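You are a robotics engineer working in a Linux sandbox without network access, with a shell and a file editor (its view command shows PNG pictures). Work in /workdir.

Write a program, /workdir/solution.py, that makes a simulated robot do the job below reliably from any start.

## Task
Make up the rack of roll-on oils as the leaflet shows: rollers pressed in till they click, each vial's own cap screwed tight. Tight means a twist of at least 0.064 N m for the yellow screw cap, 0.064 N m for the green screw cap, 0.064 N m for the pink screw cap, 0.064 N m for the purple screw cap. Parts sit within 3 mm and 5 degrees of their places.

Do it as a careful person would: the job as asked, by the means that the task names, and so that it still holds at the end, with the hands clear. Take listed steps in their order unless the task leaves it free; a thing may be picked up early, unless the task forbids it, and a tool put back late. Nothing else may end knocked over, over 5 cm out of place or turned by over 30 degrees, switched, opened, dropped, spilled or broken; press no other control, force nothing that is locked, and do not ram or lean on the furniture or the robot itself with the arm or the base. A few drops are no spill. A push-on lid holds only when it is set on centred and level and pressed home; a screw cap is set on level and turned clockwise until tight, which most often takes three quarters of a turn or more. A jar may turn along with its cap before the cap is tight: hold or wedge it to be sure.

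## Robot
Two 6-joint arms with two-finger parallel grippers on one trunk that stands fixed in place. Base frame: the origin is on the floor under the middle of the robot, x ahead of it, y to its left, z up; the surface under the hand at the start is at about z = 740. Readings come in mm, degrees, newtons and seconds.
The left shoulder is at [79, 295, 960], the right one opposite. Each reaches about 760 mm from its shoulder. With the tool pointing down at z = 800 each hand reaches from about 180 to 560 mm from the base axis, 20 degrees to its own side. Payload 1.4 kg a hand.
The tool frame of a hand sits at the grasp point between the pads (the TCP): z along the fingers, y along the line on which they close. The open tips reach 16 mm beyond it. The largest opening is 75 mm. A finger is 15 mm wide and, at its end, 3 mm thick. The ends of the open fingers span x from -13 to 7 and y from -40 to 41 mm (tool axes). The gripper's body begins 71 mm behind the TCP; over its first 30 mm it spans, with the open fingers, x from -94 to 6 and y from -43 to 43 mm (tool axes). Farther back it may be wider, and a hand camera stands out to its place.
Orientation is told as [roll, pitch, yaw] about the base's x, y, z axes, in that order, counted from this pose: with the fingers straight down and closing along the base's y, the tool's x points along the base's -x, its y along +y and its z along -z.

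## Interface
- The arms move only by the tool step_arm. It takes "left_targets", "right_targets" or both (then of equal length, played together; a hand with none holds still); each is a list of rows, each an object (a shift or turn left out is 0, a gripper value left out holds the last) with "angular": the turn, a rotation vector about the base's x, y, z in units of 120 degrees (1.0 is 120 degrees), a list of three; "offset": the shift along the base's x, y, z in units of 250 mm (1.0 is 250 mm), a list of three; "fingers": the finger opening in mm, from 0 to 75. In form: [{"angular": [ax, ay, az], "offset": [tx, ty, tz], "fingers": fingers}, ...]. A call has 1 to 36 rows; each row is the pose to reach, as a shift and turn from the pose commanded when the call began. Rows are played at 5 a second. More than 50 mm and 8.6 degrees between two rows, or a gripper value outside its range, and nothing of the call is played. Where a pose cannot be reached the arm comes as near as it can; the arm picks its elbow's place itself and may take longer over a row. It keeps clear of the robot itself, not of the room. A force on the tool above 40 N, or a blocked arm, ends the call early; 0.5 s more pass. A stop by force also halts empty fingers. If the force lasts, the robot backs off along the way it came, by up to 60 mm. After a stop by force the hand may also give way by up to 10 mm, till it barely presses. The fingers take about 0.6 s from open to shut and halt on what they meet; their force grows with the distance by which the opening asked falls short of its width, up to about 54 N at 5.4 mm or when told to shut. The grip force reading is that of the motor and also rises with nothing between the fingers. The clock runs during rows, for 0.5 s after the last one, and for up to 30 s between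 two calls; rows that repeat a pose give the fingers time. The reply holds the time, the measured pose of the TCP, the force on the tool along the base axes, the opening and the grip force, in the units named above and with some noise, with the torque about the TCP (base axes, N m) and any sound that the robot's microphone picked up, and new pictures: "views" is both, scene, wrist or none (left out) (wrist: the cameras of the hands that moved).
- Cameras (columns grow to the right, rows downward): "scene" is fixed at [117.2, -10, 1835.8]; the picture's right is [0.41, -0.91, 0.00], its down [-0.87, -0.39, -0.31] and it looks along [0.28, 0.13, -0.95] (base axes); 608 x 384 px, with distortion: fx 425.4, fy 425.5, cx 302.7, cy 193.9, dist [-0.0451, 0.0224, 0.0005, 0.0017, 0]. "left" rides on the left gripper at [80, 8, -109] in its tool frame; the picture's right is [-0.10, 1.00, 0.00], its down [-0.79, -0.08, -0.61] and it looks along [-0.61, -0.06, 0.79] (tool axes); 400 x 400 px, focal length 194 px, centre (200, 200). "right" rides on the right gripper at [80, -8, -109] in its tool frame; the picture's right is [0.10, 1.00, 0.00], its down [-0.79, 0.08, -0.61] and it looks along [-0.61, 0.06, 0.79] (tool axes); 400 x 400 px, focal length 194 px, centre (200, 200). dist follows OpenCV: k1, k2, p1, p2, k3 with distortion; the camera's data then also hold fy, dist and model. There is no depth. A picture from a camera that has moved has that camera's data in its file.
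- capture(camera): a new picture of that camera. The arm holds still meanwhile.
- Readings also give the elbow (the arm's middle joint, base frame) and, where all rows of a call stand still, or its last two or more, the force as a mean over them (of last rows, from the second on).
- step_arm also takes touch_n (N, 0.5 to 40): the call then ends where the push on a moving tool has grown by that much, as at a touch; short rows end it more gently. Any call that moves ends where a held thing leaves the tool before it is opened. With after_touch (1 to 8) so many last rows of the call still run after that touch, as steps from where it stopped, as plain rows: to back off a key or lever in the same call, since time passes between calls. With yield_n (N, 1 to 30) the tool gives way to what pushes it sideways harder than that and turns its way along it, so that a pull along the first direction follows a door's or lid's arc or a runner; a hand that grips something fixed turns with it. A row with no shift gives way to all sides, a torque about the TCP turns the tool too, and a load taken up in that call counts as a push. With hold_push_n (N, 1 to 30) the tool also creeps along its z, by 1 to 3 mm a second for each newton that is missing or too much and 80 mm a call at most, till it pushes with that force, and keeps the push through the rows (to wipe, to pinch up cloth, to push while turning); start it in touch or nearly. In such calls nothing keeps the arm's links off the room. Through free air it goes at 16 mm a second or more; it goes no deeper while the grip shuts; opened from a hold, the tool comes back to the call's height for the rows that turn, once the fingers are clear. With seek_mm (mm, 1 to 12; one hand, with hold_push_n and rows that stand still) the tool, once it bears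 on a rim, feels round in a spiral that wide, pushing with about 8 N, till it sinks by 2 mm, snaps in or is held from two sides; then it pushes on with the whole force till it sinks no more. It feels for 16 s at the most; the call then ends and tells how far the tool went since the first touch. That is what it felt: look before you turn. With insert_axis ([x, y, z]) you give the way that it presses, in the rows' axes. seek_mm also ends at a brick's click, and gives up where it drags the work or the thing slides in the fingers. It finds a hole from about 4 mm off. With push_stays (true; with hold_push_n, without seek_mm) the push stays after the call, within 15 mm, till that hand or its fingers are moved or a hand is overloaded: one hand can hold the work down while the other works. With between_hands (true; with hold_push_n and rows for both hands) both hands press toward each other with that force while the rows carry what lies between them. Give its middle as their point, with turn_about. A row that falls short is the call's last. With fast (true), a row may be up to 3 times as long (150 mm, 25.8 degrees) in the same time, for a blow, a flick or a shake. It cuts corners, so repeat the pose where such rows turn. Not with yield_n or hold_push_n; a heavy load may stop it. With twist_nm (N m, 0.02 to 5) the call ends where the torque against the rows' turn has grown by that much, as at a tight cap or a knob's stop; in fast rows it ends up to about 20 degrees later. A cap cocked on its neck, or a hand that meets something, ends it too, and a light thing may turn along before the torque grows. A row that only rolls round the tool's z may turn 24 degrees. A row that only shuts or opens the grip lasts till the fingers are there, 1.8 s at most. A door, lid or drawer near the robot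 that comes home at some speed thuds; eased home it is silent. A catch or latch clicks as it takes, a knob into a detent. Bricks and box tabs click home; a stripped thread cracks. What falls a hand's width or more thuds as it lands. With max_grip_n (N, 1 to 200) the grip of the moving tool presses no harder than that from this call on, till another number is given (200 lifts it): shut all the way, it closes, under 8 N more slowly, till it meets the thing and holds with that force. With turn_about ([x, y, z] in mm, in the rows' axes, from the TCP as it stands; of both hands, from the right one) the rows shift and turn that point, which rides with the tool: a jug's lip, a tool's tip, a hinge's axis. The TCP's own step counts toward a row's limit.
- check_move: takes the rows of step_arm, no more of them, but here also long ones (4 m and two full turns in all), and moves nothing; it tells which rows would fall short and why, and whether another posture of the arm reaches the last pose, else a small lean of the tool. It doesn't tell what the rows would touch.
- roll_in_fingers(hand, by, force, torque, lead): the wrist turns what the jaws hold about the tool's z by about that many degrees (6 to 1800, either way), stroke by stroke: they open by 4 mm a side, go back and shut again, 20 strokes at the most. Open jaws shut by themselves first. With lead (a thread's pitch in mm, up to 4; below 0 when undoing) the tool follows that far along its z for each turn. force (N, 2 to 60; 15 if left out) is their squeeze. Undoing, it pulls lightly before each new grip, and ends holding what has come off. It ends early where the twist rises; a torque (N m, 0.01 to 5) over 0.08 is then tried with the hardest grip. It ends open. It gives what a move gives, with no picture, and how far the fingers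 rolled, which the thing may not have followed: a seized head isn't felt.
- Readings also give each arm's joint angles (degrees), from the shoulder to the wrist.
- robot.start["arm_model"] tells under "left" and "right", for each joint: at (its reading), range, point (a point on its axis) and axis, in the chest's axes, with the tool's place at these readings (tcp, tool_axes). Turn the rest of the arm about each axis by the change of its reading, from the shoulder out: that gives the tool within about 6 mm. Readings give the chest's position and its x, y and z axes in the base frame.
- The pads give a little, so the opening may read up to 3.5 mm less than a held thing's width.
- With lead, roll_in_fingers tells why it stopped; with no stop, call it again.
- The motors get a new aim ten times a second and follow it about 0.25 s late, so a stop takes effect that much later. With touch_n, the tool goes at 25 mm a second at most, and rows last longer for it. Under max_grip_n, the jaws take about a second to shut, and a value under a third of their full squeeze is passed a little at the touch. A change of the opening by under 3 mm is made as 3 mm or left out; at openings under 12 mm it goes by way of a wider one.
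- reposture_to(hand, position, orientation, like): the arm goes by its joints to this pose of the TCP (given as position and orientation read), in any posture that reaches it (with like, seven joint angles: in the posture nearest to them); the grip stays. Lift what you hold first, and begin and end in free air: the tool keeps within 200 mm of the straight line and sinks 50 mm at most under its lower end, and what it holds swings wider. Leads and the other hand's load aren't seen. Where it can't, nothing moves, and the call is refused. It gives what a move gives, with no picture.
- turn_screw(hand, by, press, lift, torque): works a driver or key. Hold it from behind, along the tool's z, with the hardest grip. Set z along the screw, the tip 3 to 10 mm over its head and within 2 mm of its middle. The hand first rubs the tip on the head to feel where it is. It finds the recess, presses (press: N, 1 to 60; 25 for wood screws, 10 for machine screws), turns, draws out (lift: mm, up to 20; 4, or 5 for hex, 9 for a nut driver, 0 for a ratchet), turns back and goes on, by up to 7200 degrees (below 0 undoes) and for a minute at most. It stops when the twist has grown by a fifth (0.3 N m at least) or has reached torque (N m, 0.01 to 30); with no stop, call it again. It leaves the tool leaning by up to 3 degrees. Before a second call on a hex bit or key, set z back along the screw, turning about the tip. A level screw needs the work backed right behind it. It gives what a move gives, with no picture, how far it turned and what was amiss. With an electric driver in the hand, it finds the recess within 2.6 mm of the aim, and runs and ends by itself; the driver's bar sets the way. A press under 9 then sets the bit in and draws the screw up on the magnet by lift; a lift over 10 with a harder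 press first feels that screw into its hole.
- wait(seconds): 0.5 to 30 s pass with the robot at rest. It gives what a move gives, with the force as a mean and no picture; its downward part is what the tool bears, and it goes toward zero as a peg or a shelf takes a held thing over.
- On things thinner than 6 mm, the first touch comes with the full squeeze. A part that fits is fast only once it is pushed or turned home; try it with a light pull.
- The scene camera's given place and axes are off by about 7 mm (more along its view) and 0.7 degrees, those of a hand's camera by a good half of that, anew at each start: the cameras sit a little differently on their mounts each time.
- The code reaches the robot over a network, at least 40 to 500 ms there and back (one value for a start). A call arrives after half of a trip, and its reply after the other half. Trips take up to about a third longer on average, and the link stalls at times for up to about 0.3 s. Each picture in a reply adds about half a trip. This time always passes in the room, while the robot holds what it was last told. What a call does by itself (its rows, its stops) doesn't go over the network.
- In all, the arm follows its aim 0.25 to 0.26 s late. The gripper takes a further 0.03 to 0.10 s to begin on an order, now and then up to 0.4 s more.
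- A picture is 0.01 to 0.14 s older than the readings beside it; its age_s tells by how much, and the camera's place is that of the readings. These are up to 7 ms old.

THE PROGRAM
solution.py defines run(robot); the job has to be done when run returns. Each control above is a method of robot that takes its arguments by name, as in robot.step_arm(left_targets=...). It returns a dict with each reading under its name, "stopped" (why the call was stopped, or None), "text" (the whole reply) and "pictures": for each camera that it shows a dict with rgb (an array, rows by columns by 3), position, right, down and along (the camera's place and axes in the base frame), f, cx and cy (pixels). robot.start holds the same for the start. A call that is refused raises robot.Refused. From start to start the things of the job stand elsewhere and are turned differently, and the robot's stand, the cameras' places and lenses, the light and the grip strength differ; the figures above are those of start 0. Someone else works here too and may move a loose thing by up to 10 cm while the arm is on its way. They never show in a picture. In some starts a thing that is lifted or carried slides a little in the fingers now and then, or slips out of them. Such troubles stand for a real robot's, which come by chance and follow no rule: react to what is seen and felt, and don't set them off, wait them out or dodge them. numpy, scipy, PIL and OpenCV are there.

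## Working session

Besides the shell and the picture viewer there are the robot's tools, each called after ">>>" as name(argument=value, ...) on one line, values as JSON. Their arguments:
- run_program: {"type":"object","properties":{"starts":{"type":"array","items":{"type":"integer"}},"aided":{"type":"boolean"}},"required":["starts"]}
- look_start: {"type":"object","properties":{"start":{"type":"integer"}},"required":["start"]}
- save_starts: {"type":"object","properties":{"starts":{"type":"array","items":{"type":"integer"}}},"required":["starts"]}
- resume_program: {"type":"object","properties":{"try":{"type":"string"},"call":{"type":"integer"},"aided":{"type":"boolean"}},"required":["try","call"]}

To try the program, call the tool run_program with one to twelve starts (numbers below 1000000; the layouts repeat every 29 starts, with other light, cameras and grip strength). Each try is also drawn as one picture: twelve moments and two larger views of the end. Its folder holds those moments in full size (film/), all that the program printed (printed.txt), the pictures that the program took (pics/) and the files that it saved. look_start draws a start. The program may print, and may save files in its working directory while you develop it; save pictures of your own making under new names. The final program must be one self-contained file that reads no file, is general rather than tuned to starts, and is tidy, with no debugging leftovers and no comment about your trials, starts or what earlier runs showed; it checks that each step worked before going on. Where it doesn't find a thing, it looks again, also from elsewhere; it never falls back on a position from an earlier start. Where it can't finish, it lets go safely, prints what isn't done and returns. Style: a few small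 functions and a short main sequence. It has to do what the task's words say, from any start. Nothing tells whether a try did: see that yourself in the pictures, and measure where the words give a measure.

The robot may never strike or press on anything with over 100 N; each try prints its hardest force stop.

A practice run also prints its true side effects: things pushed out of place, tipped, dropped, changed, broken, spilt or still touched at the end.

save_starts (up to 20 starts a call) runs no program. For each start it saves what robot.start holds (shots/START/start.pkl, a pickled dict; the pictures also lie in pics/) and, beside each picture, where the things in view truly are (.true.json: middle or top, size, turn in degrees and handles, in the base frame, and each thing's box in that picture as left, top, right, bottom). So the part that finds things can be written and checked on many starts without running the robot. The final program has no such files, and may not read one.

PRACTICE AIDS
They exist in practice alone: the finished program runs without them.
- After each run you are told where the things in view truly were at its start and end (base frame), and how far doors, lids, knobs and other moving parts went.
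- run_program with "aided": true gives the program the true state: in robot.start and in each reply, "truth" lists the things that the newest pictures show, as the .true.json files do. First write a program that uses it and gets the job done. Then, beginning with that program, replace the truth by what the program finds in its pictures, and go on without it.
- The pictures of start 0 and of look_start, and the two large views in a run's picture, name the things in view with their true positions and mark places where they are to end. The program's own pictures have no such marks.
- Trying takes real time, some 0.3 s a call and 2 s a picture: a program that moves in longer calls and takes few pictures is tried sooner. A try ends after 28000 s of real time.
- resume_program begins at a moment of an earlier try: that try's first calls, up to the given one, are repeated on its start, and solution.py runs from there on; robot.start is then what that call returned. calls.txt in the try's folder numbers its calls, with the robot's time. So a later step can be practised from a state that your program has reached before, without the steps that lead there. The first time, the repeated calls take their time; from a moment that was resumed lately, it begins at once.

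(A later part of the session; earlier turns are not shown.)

```bash
cd /workdir/dev; cat src/70_*.py
```

```text
# ---------------------------------------------------------------- hands at work

SURVEY = {LEFT: ((340, 440, -30, -15), (500, 440, -90, -15), (500, 260, -120, -15), (500, 150, -25, 25),
                 (500, 80, 90, -15), (500, 200, 90, -15), (500, 380, 120, -15)),
          RIGHT: ((420, -380, -90, -15), (420, -140, -90, -15), (340, -20, 0, 0), (500, -280, 0, 25),
                  (500, -320, 90, -15), (540, -260, 120, -15), (500, -140, 120, -15))}
SURVEY_CHANGES = ((0, 0, 0, 0), (-50, 50, 15, 25), (-50, -50, 15, -25))
SQUEEZE = {'vial': 25, 'roller': 30, 'cap': 20, 'plate': 30}
PECKS = [np.zeros(3), *2.5 * ring(6)[[0, 3, 1, 4, 2, 5]], *4.5 * ring(4)]


@dataclass
class Load:
    """A part in an arm's fingers: its pose in the tool's frame, the tool's pose when it was taken, and the seat that it is in."""
    arm: Arm
    part: Part
    grip: Grip
    hold: np.ndarray
    origin: np.ndarray
    first_sight: np.ndarray = None
    seat: np.ndarray = None


def in_place(box, pictures):
    """Whether pictures have shown a box's sides and ends where they are thought to be."""
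    sides, ends = sum(picture.support[box] for picture in pictures)
    return sides >= 15 and ends >= 5


class Bench:
    """Both arms and what they know of the room."""

    def __init__(self, robot):
        self.calibration = Calibration()
        self.room = Room(self.calibration)
        self.arms = {side: Arm(robot, side, self.calibration) for side in HAND}
        self.refused, self.load, self.busy, self.failures, self.unsure = robot.Refused, None, None, 0, True

    # ------------------------------------------------------------ going and looking

    def park(self, arm):
        if np.linalg.norm(forward(arm.side, arm.aim)[0][:3, 3] - PARKED[arm.side][:3, 3]) > 70:
            self.travel(arm, PARKED[arm.side], 75)

    def go(self, arm, pose, fingers=None):
        self.park(self.arms[-arm.side])
        self.busy = arm.side
        self.travel(arm, pose, fingers)

    def travel(self, arm, pose, fingers):
        """Takes the tool to a pose through free air, over the things on the way."""
        start, end = arm.aim, self.calibration.readings(arm.side, pose)
        skin, but = hand_skin(max(arm.opening, fingers or 0), arm.side), ()
        if self.load and self.load.arm is arm:
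            skin, but = np.concatenate([skin, carry(self.load.hold, self.load.part.skin())]), (self.load.part,)
        best = None
        for lift in (0, 3, 6, 9, 13, 18):
            raised = np.array([0, -lift, 0, 0, 0, 0])
            path = joint_path(arm.side, [start, start + raised, end + raised, end] if lift else [start, end])
            tools = np.array([self.calibration.tool(arm.side, q) for q in [start, *joint_path(arm.side, [start, *path], 10)]])
            gaps = np.minimum(*self.room.gaps(tools, skin, but))
            steps = np.arange(len(gaps))
            shortfall = (np.minimum(22, np.minimum(gaps[0] - 3 + steps, gaps[-1] - 3 + steps[::-1])) - gaps).max()
            if best is None or shortfall < best[0]:
                best = shortfall, path
            if shortfall <= 0:
                break
        arm.play(arm.paced(best[1]) + best[1][-1:], fingers)

    def viewpoint(self, arm, tool):
        """A pose farther off than hovering over a tool's pose, where the open hand has room."""
        views = np.array([shift(z=HOVER + up) @ tool @ shift(z=-back) for up, back in ((70, 0), (45, 35), (25, 45), (25, 0), (0, 0))])
        gaps = np.minimum(*self.room.gaps(views, hand_skin(75, arm.side)))
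        leeway = self.calibration.leeway(arm.side, views)
        return views[np.argmax(np.minimum(gaps, 15) + np.minimum(leeway, 10) - 99 * (leeway < 3))]

    def look(self, arm, box=None):
        """Takes a picture and learns from it; a box that is named is measured anew."""
        for name in self.calibration.boxes - {'board'}:
            self.calibration.loosen(name, (3, 3, 1) if name == box else (0.5, 0.5, 0.2))
        picture = arm.picture()
        picture.support = self.calibration.learn(picture, [*self.calibration.boxes] + ['tool'] * (arm.opening > 70), (9, 4, 2))
        self.room.follow_base()
        return picture

    def close_in(self, arm, at_base, heights, fingers=None):
        """Comes down over a pose that goes with the base, measuring the base on the way. Gives the last picture."""
        pictures = []
        for height in heights:
            self.go(arm, shift(z=height) @ at_base(), fingers)
            pictures.append(self.look(arm, 'base'))
            if not in_place('base', pictures):
                self.go(arm, self.viewpoint(arm, shift(z=height - HOVER) @ at_base()))
                pictures.append(self.look(arm, 'base'))
            if not in_place('base', pictures):
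                raise Trouble('the base is no longer where it was')
        return pictures[-1]

    def tour(self, change):
        """Pictures of the whole table from both hands' cameras."""
        pictures = []
        for side, arm in self.arms.items():
            for x, y, heading, lean in SURVEY[side]:
                pose = tool_pose(np.add((x, y, 930), change[:3]), heading + change[3], lean)
                if self.calibration.leeway(side, pose) > 1:
                    self.go(arm, pose, 75)
                    pictures.append(arm.picture())
            self.calibration.learn(pictures[-1], ['tool'], (14, 8, 4, 2))
        return pictures

    def find_boxes(self, pictures):
        if 'board' not in self.calibration.boxes:
            self.calibration.find_board(pictures)
        for picture in pictures:
            self.calibration.place(picture, 8)
        for name in ('base', 'block') if self.calibration.plate_seated else ('base', 'block', 'plate'):
            self.calibration.set_box(name, search_box(self.calibration, name, pictures)[0])
        for picture in pictures:
            self.calibration.learn(picture, [*self.calibration.boxes, 'tool'], (8, 4, 2))
        self.room.leaflet = search_leaflet(pictures)

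    def review_rack(self, pictures):
        """Sees for each dot whether the part that is next in turn sits there."""
        for colour in COLOURS:
            for kind in SEAT_Z:
                part = next(part for part in (*self.room.over(colour, kind), *self.room.loose(kind)) if part.colour in (colour, 'white'))
                if not part.fast:
                    seat = seat_of(kind, colour)
                    part.seat = seat if shows(part, self.calibration.box('base') @ seat, pictures) > IN_SEAT else None
                    break
        self.room.follow_base()

    def survey(self):
        """Finds all that is not in the rack yet. What is missing is looked for again from elsewhere."""
        room, pictures = self.room, []
        for count in range(len(SURVEY_CHANGES)):
            fresh = self.tour(SURVEY_CHANGES[(count + self.failures // 2) % len(SURVEY_CHANGES)])
            self.find_boxes(fresh)
            if self.calibration.plate_seated:
                self.review_rack(fresh)
            pictures = fresh + pictures[:len(fresh)]
            for part in room.loose():
                part.pose = None
            for part in room.loose():
                part.pose = search_part(room, part, pictures)
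            if all(part.pose is not None for part in room.loose()):
                break
        vials = room.loose('vial')
        shares = [dict(zip(COLOURS, np.zeros(4) if vial.pose is None else band_colours(vial, apart(room, vial, pictures))))
                  for vial in vials]
        order = max(permutations(vial.colour for vial in vials), key=lambda order: sum(map(dict.get, shares, order)))
        for vial, colour in zip(vials, order):
            vial.colour = colour

    def locate(self, part, pictures):
        """Measures a part's pose in close pictures."""
        if part.kind == 'plate':
            if not in_place('plate', pictures[-1:]):
                raise Trouble('the plate is no longer where it was')
            part.pose = self.calibration.box('plate') @ shift(z=BOARD_Z)
            return
        pictures = apart(self.room, part, pictures)
        pose = settle(part, fit_at_rest(self.room, part, part.middle, pictures), pictures[-2:])
        if likeness(self.room, part, pose, pictures[-1:]) < FAIR[part.kind]:
            raise Trouble(f'the {part.name} is no longer where it was')
        part.pose = pose
        if part.kind == 'vial':
            shares = band_colours(part, pictures)
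            if shares.max() > 0.05 + shares[COLOURS.index(part.colour)]:
                raise Trouble(f'the {part.name} has another colour')

    def examine(self, part):
        """Looks at a part from three sides to see how it lies. Gives the pictures."""
        pictures, side = [], self.busy
        for _ in range(3):
            side, tool = next_view(self.room, part, side, pictures)
            self.go(self.arms[side], tool, 75)
            pictures.append(self.look(self.arms[side]))
        self.locate(part, pictures)
        return pictures

    # ------------------------------------------------------------ taking and putting

    def tool_for(self, arm, part, frame, grip, but=()):
        tools, costs = best_tools(self.room, arm.side, part, frame, [grip], but)
        return tools[0] if np.isfinite(costs[0]) else None

    def approach(self, part, seat, but):
        """Plans a part's next move and hovers over it, planning anew if it lies otherwise than thought."""
        pictures = []
        for _ in range(5):
            if part.pose[2, 2] < 0.99 and len(pictures) < 3:
                pictures = self.examine(part)
            goal = self.calibration.box('base') @ seat
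            side, grip, place = next_move(self.room, part, goal, but, self.failures)
            arm, planned = self.arms[side], part.pose
            tool = self.tool_for(arm, part, grip.frame(part), grip)
            for far in (True, False):
                self.go(arm, self.viewpoint(arm, tool) if far else shift(z=HOVER) @ tool, 75 if far else grip.opening)
                pictures = [*pictures[:3], *pictures[3:][-2:], self.look(arm, part.kind)]
                self.locate(part, pictures)
                before, tool = tool, self.tool_for(arm, part, grip.frame(part), grip)
                if tool is None or part.pose[:3, 2] @ planned[:3, 2] < 0.9 or np.linalg.norm((tool - before)[:3, 3]) > 25:
                    break
            else:
                return arm, grip, tool, None if place is goal else place
        raise Trouble(f'it stays unclear how the {part.name} lies')

    def pick(self, arm, part, grip, tool):
        arm.slide(shift(z=HOVER - 5) @ tool)
        if arm.ease(tool) > 3.5:
            raise Trouble(f'the fingers met something on their way to the {part.name}')
        arm.grip(0, SQUEEZE[part.kind], 6)
        low, high = (WIDTH[part.kind] - 6, grip.opening - 6) if grip.loose else (WIDTH[part.kind] - 3.5, WIDTH[part.kind] + 1.5)
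        if not low < arm.opening < high:
            raise Trouble(f'the fingers did not close on the {part.name}')
        off = inverse(arm.tool) @ tool
        kept = shift(off[0, 3], 0, off[2, 3]) @ turn(y=turn_between(np.eye(4), off)[1])
        hold = kept @ (inverse(tool) @ part.pose if grip.loose else grip.hold)
        self.load = Load(arm, part, replace(grip, hold=kept @ grip.hold), hold, arm.tool)
        self.calibration.boxes.discard(part.kind)
        arm.rise(12)
        self.load.first_sight = in_fingers(part, hold, arm.picture())

    def check_load(self, picture):
        """Makes sure that the load sits in the fingers as it did."""
        load = self.load
        slide, tilt = np.abs(in_fingers(load.part, load.hold, picture) - load.first_sight)
        if load.arm.opening < WIDTH[load.part.kind] - 6 or slide > 99 or tilt > 99:
            raise Trouble(f'the {load.part.name} has slid in the fingers')

    def release(self):
        arm, part = self.load.arm, self.load.part
        part.pose, part.seat, self.load = arm.tool @ self.load.hold, self.load.seat, None
        arm.grip(arm.opening + min(SPARE[part.kind], 13))
        arm.rise()

    def confirm(self, arm, part):
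        """Looks whether a part that was left in the rack is there."""
        pictures = [self.look(arm, 'base')]
        if shows(part, part.pose, pictures) < IN_SEAT:
            raise Trouble(f'the {part.name} is not in its place')

    def put_down(self, tool):
        arm = self.load.arm
        self.go(arm, shift(z=HOVER) @ tool)
        arm.ease(shift(z=-1) @ tool)
        self.release()

    def fetch(self, part, seat, but):
        """Takes a part up in a grip that suits its seat, after standing it up or bringing it nearer if need be."""
        for _ in range(7):
            arm, grip, tool, place = self.approach(part, seat, but)
            self.pick(arm, part, grip, tool)
            if place is None:
                return arm
            self.put_down(best_tools(self.room, arm.side, part, place, [self.load.grip])[0][0])
        raise Trouble(f'the {part.name} does not stand up')

    def hover(self, seat, but, entry):
        """Brings the load over its seat, measuring where the base is. Gives the tool's pose at the seat."""
        arm, part = self.load.arm, self.load.part

        def at_seat():
            return best_tools(self.room, arm.side, part, self.calibration.box('base') @ seat, [self.load.grip], but)[0][0]

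        self.check_load(self.close_in(arm, at_seat, (entry + 35, entry + 6)))
        return at_seat()

    def lower_in(self, seat, but, entry, depth, limit):
        """Lowers the load from above the rim, here and there round about, till it sinks in. Gives the tool's pose at the seat."""
        arm, tool = self.load.arm, self.hover(seat, but, entry)
        for peck in PECKS:
            arm.ease(shift(*peck + UP * entry) @ tool, 4)
            if arm.ease(shift(*peck + UP * depth) @ tool, 2) < limit:
                self.load.seat = seat
                return shift(*peck) @ tool
            arm.slide(shift(*peck + UP * entry) @ tool, 4)
        raise Trouble(f'the {self.load.part.name} does not go in')

    def take_hold(self, part, force, but):
        """Sets the open fingers round a part in the rack. Gives the arm and the poses of a clockwise turn."""
        side, sweep = best_sweep(self.room, part, force, but)
        arm, planned = self.arms[side], part.pose
        self.close_in(arm, lambda: shift(*(part.pose - planned)[:3, 3]) @ sweep[0], (HOVER, 22), WIDTH[part.kind] + SPARE[part.kind])
        sweep = shift(*(part.pose - planned)[:3, 3]) @ sweep
        if arm.ease(sweep[0], 4) > 4:
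            raise Trouble(f'the fingers met something on their way to the {part.name}')
        return arm, sweep

    def let_go(self):
        """After trouble: eases off, leaves a load in its seat or puts it back where it was taken, and lifts the hands clear."""
        for arm in self.arms.values():
            with suppress(Trouble):
                arm.play(list(np.linspace(arm.aim, arm.q, 5)))
            mine = self.load is not None and self.load.arm is arm
            if mine and (self.load.seat is not None or arm.opening < 8):
                self.load.part.seat, self.load, mine = self.load.seat, None, False
            with suppress(Trouble):
                if not mine:
                    arm.grip(max(arm.opening, 20) + 12)
                if arm.tool[2, 3] < 900:
                    arm.rise()
            arm.reposture(forward(arm.side, arm.q)[0])
        if self.load:
            self.put_down(self.load.origin)

    def retire(self):
        """Brings both hands clear and empty."""
        for _ in range(3):
            with suppress(Trouble, self.refused):
                if self.unsure:
                    self.let_go()
                self.unsure = True
                for arm in self.arms.values():
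                    self.park(arm)
                return
```

```bash
cd /workdir/dev; cat src/80_*.py; cat trace.py
```

```text
# ---------------------------------------------------------------- the steps of the leaflet

THREAD_TURN, THREAD_PITCH, TIGHT_LAG = 540, 3.0, 0.75
TRIES = 7


def choose(room, kind, colour):
    """The loose part for a colour's place; of the rollers, the one nearest to the robot."""
    found = [part for part in room.loose(kind) if part.pose is not None and part.colour in (colour, 'white')]
    if not found:
        raise Trouble(f'no {kind} for the {colour} place is in sight')
    return min(found, key=lambda part: part.middle[0])


def corner_first(plate, corner):
    """The plate's poses on its way in: one corner dips into the base and finds its walls, then the rest follows."""
    x, y = corner
    tilt = about((x * BOXES['plate'][0], y * BOXES['plate'][1], 0), turn(x=-8 * y) @ turn(y=1.3 * x))
    return np.array([plate @ shift(over * x, over * y, z) @ (tilt if tilted else np.eye(4)) for over, z, tilted in
                     ((-4.5, 14, True), (-4.5, 2, True), (4, 2, True), (4, -1, False), (1.5, -3, False))])


def seat_plate(bench):
    calibration, seat = bench.calibration, shift(z=LEDGE_Z)
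    arm = bench.fetch(Part('plate', 'plate', calibration.box('plate') @ shift(z=BOARD_Z)), seat, ('base',))
    hold, corners = bench.load.hold, [(1, 1), (-1, 1), (1, -1), (-1, -1)]
    for count in range(4):
        tool = bench.hover(seat, ('base',), 22)
        ways = [corner_first(tool @ hold, corner) @ inverse(hold) for corner in corners]
        costs = np.array([tool_costs(bench.room, arm.side, way, arm.opening, ('base',)).max() for way in ways])
        way = ways[np.argsort(costs)[count % max(np.isfinite(costs).sum(), 1)]]
        arm.ease(way[0])
        arm.play(shaken(arm.through(way[1:], 1.5, 1.5)))
        if arm.tool[2, 3] - tool[2, 3] < 2.5:
            calibration.plate_seated = True
            return bench.release()
        arm.slide(shift(z=25) @ arm.tool, 4)
    raise Trouble('the plate does not drop into the base')


def rack_vial(bench, colour):
    if not bench.room.over(colour):
        vial, seat = choose(bench.room, 'vial', colour), seat_of('vial', colour)
        arm = bench.fetch(vial, seat, ('base',))
        if arm.ease(shift(z=-1) @ bench.lower_in(seat, ('base',), 35, 18, 6), 3) > 6:
            bench.load.seat = None
            raise Trouble(f'the {vial.name} does not reach the floor of the base')
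        bench.release()
        bench.confirm(arm, vial)
    bench.room.over(colour)[0].fast = True


def press_home(arm, roller, tool):
    """Presses on the roller in the fingers, ever harder, till it clicks."""
    point, arm.heard = carry(inverse(tool), roller.pose[:3, 3]), ''
    for force in (8, 15, 21, 26):
        clicked = roller.fast
        try:
            arm.press(shift(z=-1) @ tool, force, point)
        finally:
            roller.fast = 'snap' in arm.heard or 'click' in arm.heard
        if clicked:
            break
    arm.press(tool, 1, point, 6)


def fit_roller(bench, colour):
    seat, vial = seat_of('roller', colour), bench.room.over(colour, 'vial')
    if not bench.room.over(colour, 'roller'):
        roller = choose(bench.room, 'roller', colour)
        arm = bench.fetch(roller, seat, vial)
        tool = bench.lower_in(seat, vial, 12, 0, 6.3)
        roller.pose = tool @ bench.load.hold
        press_home(arm, roller, tool)
        if not roller.fast and arm.tool[2, 3] - tool[2, 3] > 5:
            bench.load.seat = None
            raise Trouble(f'the roller does not go into the {colour} vial')
        bench.release()
        bench.confirm(arm, roller)
    roller, = bench.room.over(colour, 'roller')
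    if not roller.fast:
        arm, sweep = bench.take_hold(roller, 26, vial)
        arm.ease(shift(z=3.5) @ sweep[0], 2)
        arm.grip(0, 35, 6)
        press_home(arm, roller, shift(z=1) @ sweep[0])
        arm.grip(WIDTH['roller'] + SPARE['roller'])
        arm.rise()
    if not roller.fast:
        raise Trouble(f'the roller does not click into the {colour} vial')


def stroke(arm, cap, sweep, force):
    """Grips the cap, bears down so that the vial stays put, and turns. Tells by how much the tool trailed its aim."""
    point, lags = carry(inverse(sweep[0]), cap.pose[:3, 3]), []
    arm.grip(0, 50, 6)
    if abs(arm.opening - WIDTH['cap'] + 1) > 3.5:
        raise Trouble(f'the fingers did not close on the {cap.name}')
    arm.press(sweep[0], force, point, 6)
    tools = [shift(z=-THREAD_PITCH * k * SWEEP_STEP / 360) @ tool for k, tool in enumerate(sweep)]
    for part in np.array_split(tools[1:], 3):
        arm.play(shaken([bearing_down(arm.calibration, arm.side, tool, force, point) for tool in part], 0.3, 2))
        lags.append(turn_between(part[-1], arm.tool)[2])
    arm.press(tools[-1], 0, point, 6)
    arm.grip(WIDTH['cap'] + SPARE['cap'])
    return np.array(lags)


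def screw_cap(bench, colour):
    seat, below = seat_of('cap', colour), bench.room.over(colour)
    if not bench.room.over(colour, 'cap'):
        cap = choose(bench.room, 'cap', colour)
        arm = bench.fetch(cap, seat, below)
        bench.lower_in(seat, below, 25, -1.5, 4.7)
        bench.release()
        bench.confirm(arm, cap)
    cap, = bench.room.over(colour, 'cap')
    arm, sweep = bench.take_hold(cap, 28, below)
    angle = SWEEP_STEP * (len(sweep) - 1)
    for turned in range(0, 2 * THREAD_TURN + 200, angle):
        sunk = shift(z=-THREAD_PITCH * min(turned, THREAD_TURN) / 360) @ sweep
        if turned:
            arm.play(arm.through(sunk[::-1], 20, 7))
            arm.ease(sunk[0])
        lags = stroke(arm, cap, sunk, 28 if turned + angle > THREAD_TURN else 17)
        if turned + angle >= THREAD_TURN + 120 and lags.mean() > TIGHT_LAG:
            break
    else:
        raise Trouble(f'the {cap.name} does not get tight')
    arm.rise()
    bench.confirm(arm, cap)
    cap.fast = True


def persist(bench, step, *details):
    """Does a step; after trouble it lets go, looks the table over and tries again. Tells whether it is done."""
    for bench.failures in range(TRIES):
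        try:
            if bench.unsure:
                bench.let_go()
                bench.survey()
            bench.unsure = False
            step(bench, *details)
            return True
        except (Trouble, bench.refused) as trouble:
            print(f'Trouble: {trouble}.')
            bench.unsure = True
    return False


def run(robot):
    bench = Bench(robot)
    colours = COLOURS if persist(bench, seat_plate) else ()
    undone = [] if colours else ['the plate is not in the base, and the rack is empty']
    for step, lack in ((rack_vial, 'is not in the rack'), (fit_roller, 'has no roller clicked in'), (screw_cap, 'is not capped tight')):
        done = [colour for colour in colours if persist(bench, step, colour)]
        undone += [f'the {colour} vial {lack}' for colour in colours if colour not in done]
        colours = done
    bench.retire()
    print('Not done: ' + '; '.join(undone) + '.' if undone else 'The rack is made up.')
def wrap(owner,name):
    def deco(after):
        old=owner[name] if isinstance(owner,dict) else getattr(owner,name)
        def new(*a,**k): return after(old,*a,**k)
        new.__name__=name
        owner.__setitem__(name,new) if isinstance(owner,dict) else setattr(owner,name,new)
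    return deco
G=globals();KEY={'roller':'roller insert','plate':'plate','vial':'vial','cap':'cap'}
def tilt_of(pose): return round(np.degrees(np.arccos(np.clip(pose[2,2],-1,1))))
def true_near(b,kind,at):
    T=truth_of(SPY.truth,KEY.get(kind,kind))
    if not T or getattr(b,'W',None) is None: return None,None
    t=min(T,key=lambda t:np.linalg.norm(carry(b.W,t['centre'])-at));return t,carry(b.W,t['centre'])
def versus(b,part):
    t,c=true_near(b,part.kind,part.middle)
    return f"{part.name} {part.middle.round()} T{tilt_of(part.pose)}"+('' if t is None else f" | true T{t['tilt']} err {part.middle-c}"+('' if t['name'].startswith(part.colour) or part.kind in('roller','plate') else ' '+t['name']))
@wrap(Arm,'picture')
def _(f,arm):
    p=f(arm);p.call=SPY.n;p.truth=SPY.truth;SPY.note('pic',side=arm.side,q=arm.q,opening=arm.opening,cast=p.cast,tool=p.tool,camera=p.camera);return p
@wrap(Bench,'look')
def _(f,b,arm,box=None):
    p=f(b,arm,box);L=b.load
    SPY.notes[-1].update(tool=p.tool,camera=p.camera,boxes={k:b.calibration.box(k) for k in b.calibration.boxes},parts=[(q.kind,q.colour,q.pose,q.seat) for q in b.room.parts],load=L and (L.part.kind,L.part.colour,L.hold),W=getattr(b,'W',None),leaflet=b.room.leaflet,support=p.support)
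    if box=='base':
        t,c=true_near(b,'bamboo',np.zeros(3));say('  look base',p.support['base'],'' if t is None else f"err {b.calibration.box('base')[:2,3]-c[:2]}")
    b.lastpic=[p]
    return p
@wrap(Bench,'confirm')
def _(f,b,arm,q):
    try: f(b,arm,q)
    finally:
        P=b.lastpic;zs=np.arange(-8,6,.5);z=zs[np.argmax(agreement(q,np.array([shift(z=z)@q.pose for z in zs]),P,1)[0])]
        say('  seated',versus(b,q),f'q {shows(q,q.pose,P):.2f} z {z}',(100*band_colours(q,P)).round() if q.kind=='vial' else '')
@wrap(Bench,'tour')
def _(f,b,ch):
    P=f(b,ch);b.seen={t['name']+str(t['centre']):t for p in P for t in p.truth};return P
@wrap(Bench,'survey')
def _(f,b):
    f(b);SPY.truth=list(b.seen.values());T=truth_of(SPY.truth,'board')
    if T and getattr(b,'W',None) is None:
        B=b.calibration.box('board');W=B@inverse(shift(*T[0]['centre'][:2])@turn(z=T[0]['yaw']+(180 if B[1,0]>0 else 0)));b.W=W
        pairs=[(q.middle[:2],true_near(b,q.kind,q.middle)[0]['centre'][:2]) for q in b.room.parts if q.pose is not None and np.linalg.norm(true_near(b,q.kind,q.middle)[1]-q.middle)<6]
        A,Bq=np.array(pairs,float).transpose(1,0,2);a,c=A-A.mean(0),Bq-Bq.mean(0);ang=np.degrees(np.arctan2((c[:,0]*a[:,1]-c[:,1]*a[:,0]).sum(),(a*c).sum()));b.W=shift(*A.mean(0))@turn(z=ang)@shift(*-Bq.mean(0))
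    say('SURVEY',{k:b.calibration.state[b.calibration.index[k]].round().tolist() for k in b.calibration.boxes})
    if b.calibration.plate_seated: say('  rack',[' '.join(q.kind+'!'*q.fast for q in b.room.over(c)) for c in COLOURS])
    for q in b.room.loose():
        t,c=(None,None) if q.pose is None else true_near(b,q.kind,q.middle)
        if q.pose is None: say('  missing',q.name)
        elif t is not None and (np.linalg.norm(c-q.middle)>3 or abs(t['tilt']-tilt_of(q.pose))>8 or q.kind!='roller' and not t['name'].startswith(q.colour)): say('  odd',versus(b,q))
@wrap(G,'next_move')
def _(f,room,part,goal,but,n):
    side,g,pl=f(room,part,goal,but,n);say('plan',part.name,HAND[side],'lean',g.lean,'cost',g.cost,'loose'*g.loose,'-> goal' if pl is goal else f'-> {pl[:3,3].round()} T{tilt_of(pl)}');return side,g,pl
@wrap(G,'likeness')
def _(f,*a):
    R=f(*a);G['LASTFIT']=f'q {R:.2f}';return R
@wrap(Bench,'locate')
def _(f,b,part,P):
    try: f(b,part,P)
    finally: say('  locate',versus(b,part),P[-1].support['plate'] if part.kind=='plate' else LASTFIT)
@wrap(Arm,'ease')
def _(f,arm,pose,*a,**k):
    r=f(arm,pose,*a,**k);say('    ease',pose[:3,3],'off',arm.tool[:3,3]-pose[:3,3],turn_between(pose,arm.tool));return r
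def held(b):
    L=b.load;q=replace(L.part,pose=L.arm.tool@L.hold);t,c=true_near(b,q.kind,q.middle)
    return '' if t is None else f"true-est in tool {(c-q.middle)@L.arm.tool[:3,:3]} T{t['tilt']}/{tilt_of(q.pose)}"
@wrap(Bench,'pick')
def _(f,b,arm,part,*a):
    try: f(b,arm,part,*a)
    finally: say('  pick opening',arm.opening,*([held(b),'sight',b.load.first_sight] if b.load else []))
    SPY.notes[-1].update(load=(part.kind,part.colour,b.load.hold),W=getattr(b,'W',None))
@wrap(Bench,'check_load')
def _(f,b,p):
    say('  load',b.load.arm.opening,held(b),'sight',in_fingers(b.load.part,b.load.hold,p));f(b,p)
@wrap(Bench,'hover')
def _(f,b,seat,*a):
    tool=f(b,seat,*a);L=b.load;now=L.arm.tool@L.hold;mid=carry(now,UP*LENGTH[L.part.kind]/2);t,c=true_near(b,L.part.kind,mid);goal=(tool@L.hold)[:3,3]
    if t is not None:
        if L.part.kind in('roller','cap'): u,d=true_near(b,'vial',goal)
        else:
            u,d=true_near(b,'bamboo',goal)
            if u is not None: d=d+goal-b.calibration.box('base')[:3,3]
        if u is not None: say('  AIM ERROR',L.part.kind,((c-mid)-(d-goal))[:2],'z',round((c-mid)[2],1),'target',(d-goal)[:2])
    return tool
@wrap(Bench,'release')
def _(f,b):
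    say('  release',b.load.part.name,(b.load.arm.tool@b.load.hold)[:3,3]);f(b)
@wrap(Arm,'press')
def _(f,arm,pose,force,*a):
    f(arm,pose,force,*a)
    if force>1: say('    press',force,'off',arm.tool[:3,3]-pose[:3,3],'F',np.array(arm.reply[arm.name+'_ft_force']))
@wrap(G,'stroke')
def _(f,arm,cap,sweep,force):
    n=len(SPY.log);G['ZS']=[];r=f(arm,cap,sweep,force);E=[e['o'] for e in SPY.log[n:]]
    say('  stroke',arm.name,'lean',tilt_of(sweep[0]@FINGERS_DOWN),6*len(sweep)-6,force,'lag',r.round(2).tolist(),'T',[o[arm.name+'_wrist_torque'][2] for o in E[2:-2]],'F',[o[arm.name+'_ft_force'][2] for o in E[2:-2]],'o',E[1][arm.name+'_grip_width'],'z',np.array(ZS[1:-2])-sweep[0][2,3]);return r
ZS=[]
@wrap(Arm,'play')
def _(f,arm,*a,**k):
    f(arm,*a,**k);ZS.append(arm.tool[2,3])
@wrap(G,'persist')
def _(f,b,step,*d):
    if getattr(b,'done',None) is None: b.done=[]
    if (step.__name__,d) in b.done: return True
    b.lastpic=None;say('STEP',step.__name__,*d);checkpoint(step.__name__+''.join(d),b)
    r=f(b,step,*d);SPY.save();b.done.append((step.__name__,d))
    if len(b.done)>=STOP_AFTER: raise SystemExit
    return r
TROUBLES=[];say_out=print
def print(*a,**k):
    say_out(*a,**k)
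    if not k and str(a[0]).startswith('Trouble'):
        say('TROUBLE',a[0][9:]);TROUBLES.append(1);SPY.save()
        if len(TROUBLES)>=MAX_TROUBLES or SPY.t>MAX_T: raise SystemExit
RESUME=None;STOP_AFTER=99;MAX_TROUBLES=5;MAX_T=2000
@wrap(G,'run')
def _(f,robot):
    G['SPY']=Spy(robot)
    if RESUME: b=restore(RESUME);G['Bench']=lambda r:b
    try: f(SPY)
    except SystemExit: pass
    except Exception: traceback.print_exc()
    finally: SPY.save();print('calls',SPY.n,'t',round(SPY.t),'cpu',round(time.process_time()),'MB',resource.getrusage(0).ru_maxrss//1024)
```

```bash
cd /workdir/dev; cat src/60_*.py src/68_*.py
```

```text
# ---------------------------------------------------------------- room to move

# Foot, top and radius of the cylinders that each kind of part fills; its frame lies in the middle of its foot.
CYLINDERS = {'vial': ((0, 59, 14.5), (59, 74, 9.7)), 'roller': ((0, 8, 6.6), (8, 22, 8.4)), 'cap': ((0, 29, 13),)}
LENGTH = {'vial': 74.0, 'roller': 22.0, 'cap': 29.0, 'plate': 14.0}
LEAFLET_HALF_WIDTH, LEAFLET_LEAN, TRUNK_FRONT, TRUNK_TOP, TABLE_FRONT = 210, 36, 172, 878, 215
PAD_END = TIP_Z + 2.4
SEAT_Z = {'vial': FLOOR_Z, 'roller': 821.0, 'cap': 822.5}


def seat_of(kind, colour):
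    return shift(SLOT_X[colour], 0, SEAT_Z[kind])


@dataclass(eq=False)
class Part:
    """A part with its pose, if that is known; in the rack, its seat is its pose in the base's frame. It is fast once its step is done."""
    kind: str
    colour: str
    pose: np.ndarray = None
    seat: np.ndarray = None
    fast: bool = False

    @property
    def name(self):
        return self.kind if self.kind in ('roller', 'plate') else f'{self.colour} {self.kind}'

    @property
    def middle(self):
        return carry(self.pose, UP * LENGTH[self.kind] / 2)

    def skin(self):
        """Points on its outside, in its own frame."""
        if self.kind == 'plate':
            return box_corners(np.linspace(-113, 113, 20), (-23, 0, 23), (0,))
        return np.concatenate([ring(8) * radius + UP * z for foot, top, radius in CYLINDERS[self.kind]
                               for z in np.linspace(foot, top, int((top - foot) / 15) + 2)])


def hand_skin(opening, side):
    """Points on the outside of the fingers, the gripper's body, the wrist and the camera."""
    corners = finger_corners(opening, (0, 5, 10, 16, 23, 31, 42, 55, 68, 82))
    corners[:, 0, :, 2] = PAD_END
    across = [corners[:, :, 1] + share * (corners[:, :, 2] - corners[:, :, 1]) for share in (0.25, 0.5, 0.75)]
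    body = box_corners(np.linspace(-94, 6, 7), np.linspace(-45, 45, 6), (-68,))
    sides = box_corners((-94, -44, 6), (-45, 0, 45), (-100,))
    heel = box_corners((-94,), (-45, 0, 45), (-52,))
    wrist = [ring(8) * 36 + (-44, 0, z) for z in (-130, -170, -200)]
    camera = carry(camera_mount(side), box_corners((-17, 0, 17), (-15, 0, 15), (2, -24)))
    rod = box_corners((10, 25, 40, 55), (8 * side,), (-118,))
    return np.concatenate([points.reshape(-1, 3) for points in (corners, *across, body, sides, heel, *wrist, camera, rod)])


def outside(excess):
    """The distance from a box, given how far a point lies beyond it along each axis."""
    return np.sqrt(sum(np.maximum(each, 0) ** 2 for each in excess)) + np.minimum(np.maximum.reduce(excess), 0)


class Room:
    """What stands where."""

    def __init__(self, calibration):
        self.calibration = calibration
        self.parts = [Part(kind, 'white' if kind == 'roller' else colour) for kind in ('cap', 'vial', 'roller') for colour in COLOURS]
        self.leaflet = shift(x=760) @ turn(z=-90)

    def loose(self, kind=None):
        return [part for part in self.parts if part.seat is None and kind in (None, part.kind)]

    def over(self, colour, kind=None):
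        """The parts that sit over a colour's dot."""
        return tuple(part for part in self.parts if part.seat is not None and kind in (None, part.kind)
                     and part.seat[0, 3] == SLOT_X[colour])

    def follow_base(self):
        for part in self.parts:
            if part.seat is not None:
                part.pose = self.calibration.box('base') @ part.seat

    def ground(self, places, radius=0.0):
        """The height of what parts rest on at places: the table, the board or the holes of the block."""
        heights = np.full(len(places), TABLE_Z)
        for name, height, inset in (('board', BOARD_Z, -0.7 * radius), ('block', BLOCK_FLOOR_Z, 8)):
            local = carry(inverse(self.calibration.box(name)), places * (1, 1, 0))
            heights[(np.abs(local[:, :2]) + inset < BOXES[name][:2]).all(1)] = height
        return heights

    def corners(self, name):
        length, width, foot, top = BOXES[name]
        return carry(self.calibration.box(name), box_corners((-length, length), (-width, width), (foot, top)))

    def from_box(self, name, points):
        length, width, _, top = BOXES[name]
        x, y, z = carry(inverse(self.calibration.box(name)), points).T
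        top = RACK_TOP if name == 'base' and self.calibration.plate_seated else top
        return outside([np.abs(x) - length, np.abs(y) - width, z - top])

    def from_ground(self, points):
        return np.minimum.reduce([points[:, 2] - TABLE_Z, self.from_box('board', points), self.from_box('block', points)])

    def from_leaflet(self, points):
        along, behind, z = carry(inverse(self.leaflet), points).T
        lean = np.radians(LEAFLET_LEAN)
        return outside([np.abs(along) - LEAFLET_HALF_WIDTH - 10, (z - TABLE_Z) * np.sin(lean) - behind * np.cos(lean)])

    def from_things(self, points, but=()):
        """The distance of each point from the nearest thing that stands on the board or the table."""
        distance = np.minimum(self.from_leaflet(points), outside([points[:, 0] - TRUNK_FRONT, points[:, 2] - TRUNK_TOP]))
        low = np.flatnonzero(points[:, 2] < 880)
        for name in self.calibration.boxes - {'board', *but}:
            distance[low] = np.minimum(distance[low], self.from_box(name, points[low]))
        for part in self.parts:
            if part.pose is not None and part not in but:
                near = low[(np.abs(points[low] - part.middle) < 70).all(1)]
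                x, y, z = carry(inverse(part.pose), points[near]).T
                for foot, top, radius in CYLINDERS[part.kind]:
                    distance[near] = np.minimum(distance[near], outside([np.hypot(x, y) - radius, foot - z, z - top]))
        return distance

    def in_sight(self, part, eyes):
        """For each eye, whether nothing stands between it and a part."""
        lines = part.middle + unit(eyes - part.middle)[:, None] * np.arange(20, 121, 10)[:, None]
        return self.from_things(lines.reshape(-1, 3), (part,)).reshape(len(eyes), 11).min(1) > 5

    def gaps(self, poses, skin, but=()):
        """For each pose of a skin, its least distance from the ground and from other things."""
        points = (skin @ poses[:, :3, :3].transpose(0, 2, 1) + poses[:, None, :3, 3]).reshape(-1, 3)
        return (self.from_ground(points).reshape(len(poses), len(skin)).min(1),
                self.from_things(points, but).reshape(len(poses), len(skin)).min(1))


# ---------------------------------------------------------------- planning grips

MOVE_COST, SWEEP_STEP = 4.0, 6
WIDTH = {'vial': 29.0, 'roller': 16.8, 'cap': 25.8, 'plate': 25.5}
SPARE = {'vial': 14.0, 'roller': 12.0, 'cap': 13.0, 'plate': 24.5}

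# Where the fingers may hold each kind: the height on its axis, how far that lies from their ends and from their
# front, and the cost of that choice.
HOLDS = {'vial': ((50, 13, 8, 0), (44, 9, 8, 1)), 'roller': ((15.5, 4, 8, 0), (14, 3, 5, 2)),
         'cap': ((19, 11, 8, 0), (16, 7, 7, 1)), 'plate': ((14, 7, 8, 0),)}


@dataclass
class Grip:
    """A way to hold a part. A loose grip takes it round its middle, however it lies."""
    hold: np.ndarray
    opening: float
    lean: float
    cost: float
    loose: bool = False

    def frame(self, part):
        """What hold places in the tool's frame."""
        return shift(*part.middle) if self.loose else part.pose


def holding(height, depth, inset, lean):
    return shift(FINGER_FRONT - inset, 0, PAD_END - depth) @ inverse(tool_pose((0, 0, height), 0, lean))


def grips(kind):
    """The ways to hold a kind: the plate by its middle bridge, the others across their axis."""
    leans = range(0, 46, 5) if kind == 'plate' else (*range(-50, 61, 5), *range(70, 141, 10), *range(-140, -59, 10))
    across = turn(z=90 if kind == 'plate' else 0)
    return [Grip(holding(height, depth, inset, lean) @ across, WIDTH[kind] + SPARE[kind], lean, cost)
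            for lean in leans for height, depth, inset, cost in HOLDS[kind]]


def loose_grips(part):
    """The ways to take a part with the fingers' lowest corner: right below its middle, or higher up if it stands."""
    width, stands, ways = WIDTH[part.kind], part.pose[2, 2] > 0.99, []
    opening = width + SPARE[part.kind] if stands else min(np.hypot(width, LENGTH[part.kind]) + 9, 75)
    for lean in (*range(0, 40, 5), *np.arange(40, 61, 1.25)):
        for share, cost in ((0.85, 0), (0.65, 1), (0.45, 3), (0.2, 6)):
            depth = share * width / 2 / (np.cos(np.radians(lean)) + np.sin(np.radians(lean)))
            ways.append(Grip(holding(5.5 * stands, depth, np.clip(depth, 4, 8), lean), opening, lean, cost, True))
    return ways


def tool_costs(room, side, tools, opening, but, slack=0):
    """How awkward each pose of the tool is; infinite where it is out of reach or where the hand meets something."""
    leeway = np.minimum(*(room.calibration.leeway(side, shift(z=up) @ tools) for up in (0, HOVER)))
    costs = np.where((leeway > 3 - slack) & (tools[:, 2, 2] < -0.4), 8 * (np.maximum(18 - leeway, 0) / 15) ** 2, np.inf)
    tried = np.isfinite(costs)
    ground, things = room.gaps(tools[tried], hand_skin(opening, side), but)
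    joints = backward(side, tools[tried])
    costs[tried] += (np.where((ground > -slack) & (things > 2), np.maximum(3 - ground, 0) ** 2 / 6 + 8 * ramp(things, 12, 2) ** 2, np.inf)
                     + (joints[:, 5] / 100) ** 2 + ((joints[:, 4] - 90) / 60) ** 2 + (tools[tried][:, 2, 1] / 0.25) ** 2)
    return costs


def best_tools(room, side, part, frame, ways, but=()):
    """For each way to hold a part in a frame: the best pose of the tool round the frame's axis, and its cost."""
    spins = np.array([turn(z=angle) for angle in ((0, 180) if part.kind == 'plate' else np.arange(0, 360, 7.5))])
    tools = frame @ spins @ inverse(np.array([way.hold for way in ways]))[:, None]
    in_block = ('block',) * int(room.ground(frame[None, :3, 3])[0] == BLOCK_FLOOR_Z)
    costs = tool_costs(room, side, tools.reshape(-1, 4, 4), ways[0].opening, (part, part.kind, *in_block, *but), 3 * ways[0].loose)
    costs = costs.reshape(len(ways), len(spins))
    return tools[np.arange(len(ways)), costs.argmin(1)], costs.min(1)


def grip_costs(room, part, frame, ways, but=()):
    """The cost of each way to hold a part in a frame, for each arm."""
    return np.array([best_tools(room, side, part, frame, ways, but)[1] + [way.cost / 2 for way in ways] for side in HAND])


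def free_spots(room, part, count):
    """Level places within easy reach of both arms that lie well away from other things and from each other."""
    spots = combinations(range(300, 561, 20), range(-240, 241, 20), (BOARD_Z + 10,))
    level = np.ptp([room.ground(spots + LENGTH[part.kind] * 0.8 * way) for way in ring(8)], axis=0) == 0
    merit = np.minimum(room.from_things(spots, (part,)), 90) - 0.15 * np.linalg.norm(spots - (330, 0, 760), axis=1) - 999 * ~level
    chosen = []
    for _ in range(count):
        chosen.append(spots[np.argmax(merit)])
        merit[np.linalg.norm(spots - chosen[-1], axis=1) < 90] = -999
    return np.array(chosen) * (1, 1, 0)


def routes(room, part, goal, but, ways):
    """Places to take a part to, and the whole cost of reaching a goal by way of each place, arm and first grip.

    The last move starts upright. Where that needs it, the part is stood up on a free spot, or first laid down there."""
    last = np.array([((way.lean - 10) / 11) ** 2 + 2 * way.cost if 0 <= way.lean <= 45 else np.inf for way in ways])
    places, tables = [goal], [grip_costs(room, part, goal, ways, but) + last]
    start = grip_costs(room, part, part.pose, ways)
    for tier in range(1 if part.kind == 'plate' else 3):
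        if tier:
            spots = free_spots(room, part, 4 // tier)
            spots = np.concatenate([spots + UP * heading for heading in range(0, 360 if tier == 2 else 1, 45)])
            places += list(resting(room, part.kind, RESTS[part.kind][tier - 1], spots))
            tables += [grip_costs(room, part, pose, ways) for pose in places[len(tables):]]
        links = (np.array([start, *tables[1:]])[:, None] + np.array(tables)) + MOVE_COST
        links[[pose[2, 2] < 0.99 for pose in (part.pose, *places[1:])], 0] = np.inf
        onward = np.r_[0, np.full(len(places) - 1, np.inf)]
        for _ in range(3):
            onward[1:] = (links[1:].min((2, 3)) + onward).min(1)
        total = links[0] + onward[:, None, None]
        if total.min() < MOVE_COST * (tier + 2.2):
            break
    return places, total


def hauls(room, part, ways):
    """Free spots to bring a part to as it lies, and the cost of each spot, arm and loose grip."""
    spots = free_spots(room, part, 3)
    above = part.middle[2] - room.ground(part.middle[None], WIDTH[part.kind] / 2)[0]
    places = [shift(x, y, z + above) for (x, y, _), z in zip(spots, room.ground(spots))]
    return places, grip_costs(room, part, shift(*part.middle), ways) + np.array([grip_costs(room, part, place, ways) for place in places])


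def next_move(room, part, goal, but, failures):
    """The arm, the grip and the place of the first move on the way to a goal. Each failure makes the choice bolder."""
    ways = grips(part.kind)
    places, total = routes(room, part, goal, but, ways)
    if not np.isfinite(total.min()) and part.kind != 'plate':
        ways = loose_grips(part)
        places, total = hauls(room, part, ways)
    if not np.isfinite(total.min()):
        raise Trouble(f'there is no way to grip the {part.name}')
    whim = np.random.default_rng(failures).random(total.shape) * min(max(failures - 1, 0), 4)
    place, side, way = np.unravel_index(np.argmin(total + whim), total.shape)
    return list(HAND)[side], ways[way], places[place]


def next_view(room, part, side, taken):
    """The arm and the pose of its tool for a close look at a part, from a side that the pictures taken lack."""
    rays = unit(combinations((-0.45, 0, 0.45), (-0.2, -0.55), (1,)))
    spots = (rays[:, None] * np.array([120, 145, 175, 215, 260])[:, None]).reshape(-1, 3)
    best = (-np.inf, None, None)
    for hand in HAND:
        axes = np.array([tool_pose((0, 0, 0), heading, lean) for heading, lean in combinations(range(-150, 151, 25), (-25, -5, 15, 35))])
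        tools = np.repeat(axes, len(spots), 0)
        tools[:, :3, 3] = part.middle - (carry(camera_mount(hand), spots) @ axes[:, :3, :3].transpose(0, 2, 1)).reshape(-1, 3)
        tools = tools[room.calibration.leeway(hand, tools) > 8]
        sights = (tools @ camera_mount(hand))[:, :3, 3] - part.middle
        way = unit(sights)
        roomy = np.minimum(*room.gaps(tools, hand_skin(75, hand))) > 25
        nearest = np.max([way @ unit(picture.camera[:3, 3] - part.middle) for picture in taken] + [np.full(len(way), 0.6)], 0)
        merit = (np.minimum(np.abs(way @ part.pose[:3, 2]), 0.6) - 4 * np.maximum(nearest, 0.7) - np.linalg.norm(sights, axis=1) / 120
                 + 0.25 * (hand == side) - np.abs(backward(hand, tools)[:, 5]) / 400)
        merit[~(room.in_sight(part, part.middle + sights) & roomy & (way[:, 2] > 0.5))] = -np.inf
        if len(merit) and merit.max() > best[0]:
            best = merit.max(), hand, tools[np.argmax(merit)]
    if best[1] is None:
        raise Trouble(f'there is no way to look at the {part.name}')
    return best[1:]


def best_sweep(room, part, force, but):
    """The arm and the poses of its tool on a long clockwise turn round a part in the rack, fit to bear down with a force."""
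    height, depth, inset, _ = HOLDS[part.kind][0]
    spins, best = np.array([turn(z=angle) for angle in np.arange(270, -270, -SWEEP_STEP)]), (-np.inf, None, None)
    for side in HAND:
        for lean in range(0, 36, 5):
            hold = holding(height, depth, inset, lean)
            tools = shift(*part.pose[:3, 3]) @ spins @ inverse(hold)
            good = np.isfinite(tool_costs(room, side, tools, WIDTH[part.kind] + SPARE[part.kind], (part, *but)))
            good[good] = room.calibration.leeway(side, tools[good]) > 7
            lack = np.zeros(len(tools))
            for k in np.flatnonzero(good):
                aim = bearing_down(room.calibration, side, tools[k], force, hold[:3, 3])
                good[k] = np.minimum(aim - JOINT_LOW, JOINT_HIGH - aim).min() > 3
                lack[k] = max(force - yielding(side, tools[k], hold[:3, 3])[1], 0)
            sixth = np.nan_to_num(backward(side, tools)[:, 5])
            for run in np.split(np.arange(len(good)), np.flatnonzero(np.diff(good) | (np.abs(np.diff(sixth)) > 30)) + 1):
                spare = max(len(run) - 190 // SWEEP_STEP, 0) // 2
                run = run[spare:len(run) - spare]
                merit = len(run) * SWEEP_STEP - 3 * lean - 8 * lack[run].mean()
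                if good[run[0]] and len(run) > 4 and merit > best[0]:
                    best = merit, side, tools[run]
    if best[1] is None:
        raise Trouble(f'there is no way to grip the {part.name} in the rack')
    return best[1:]
```

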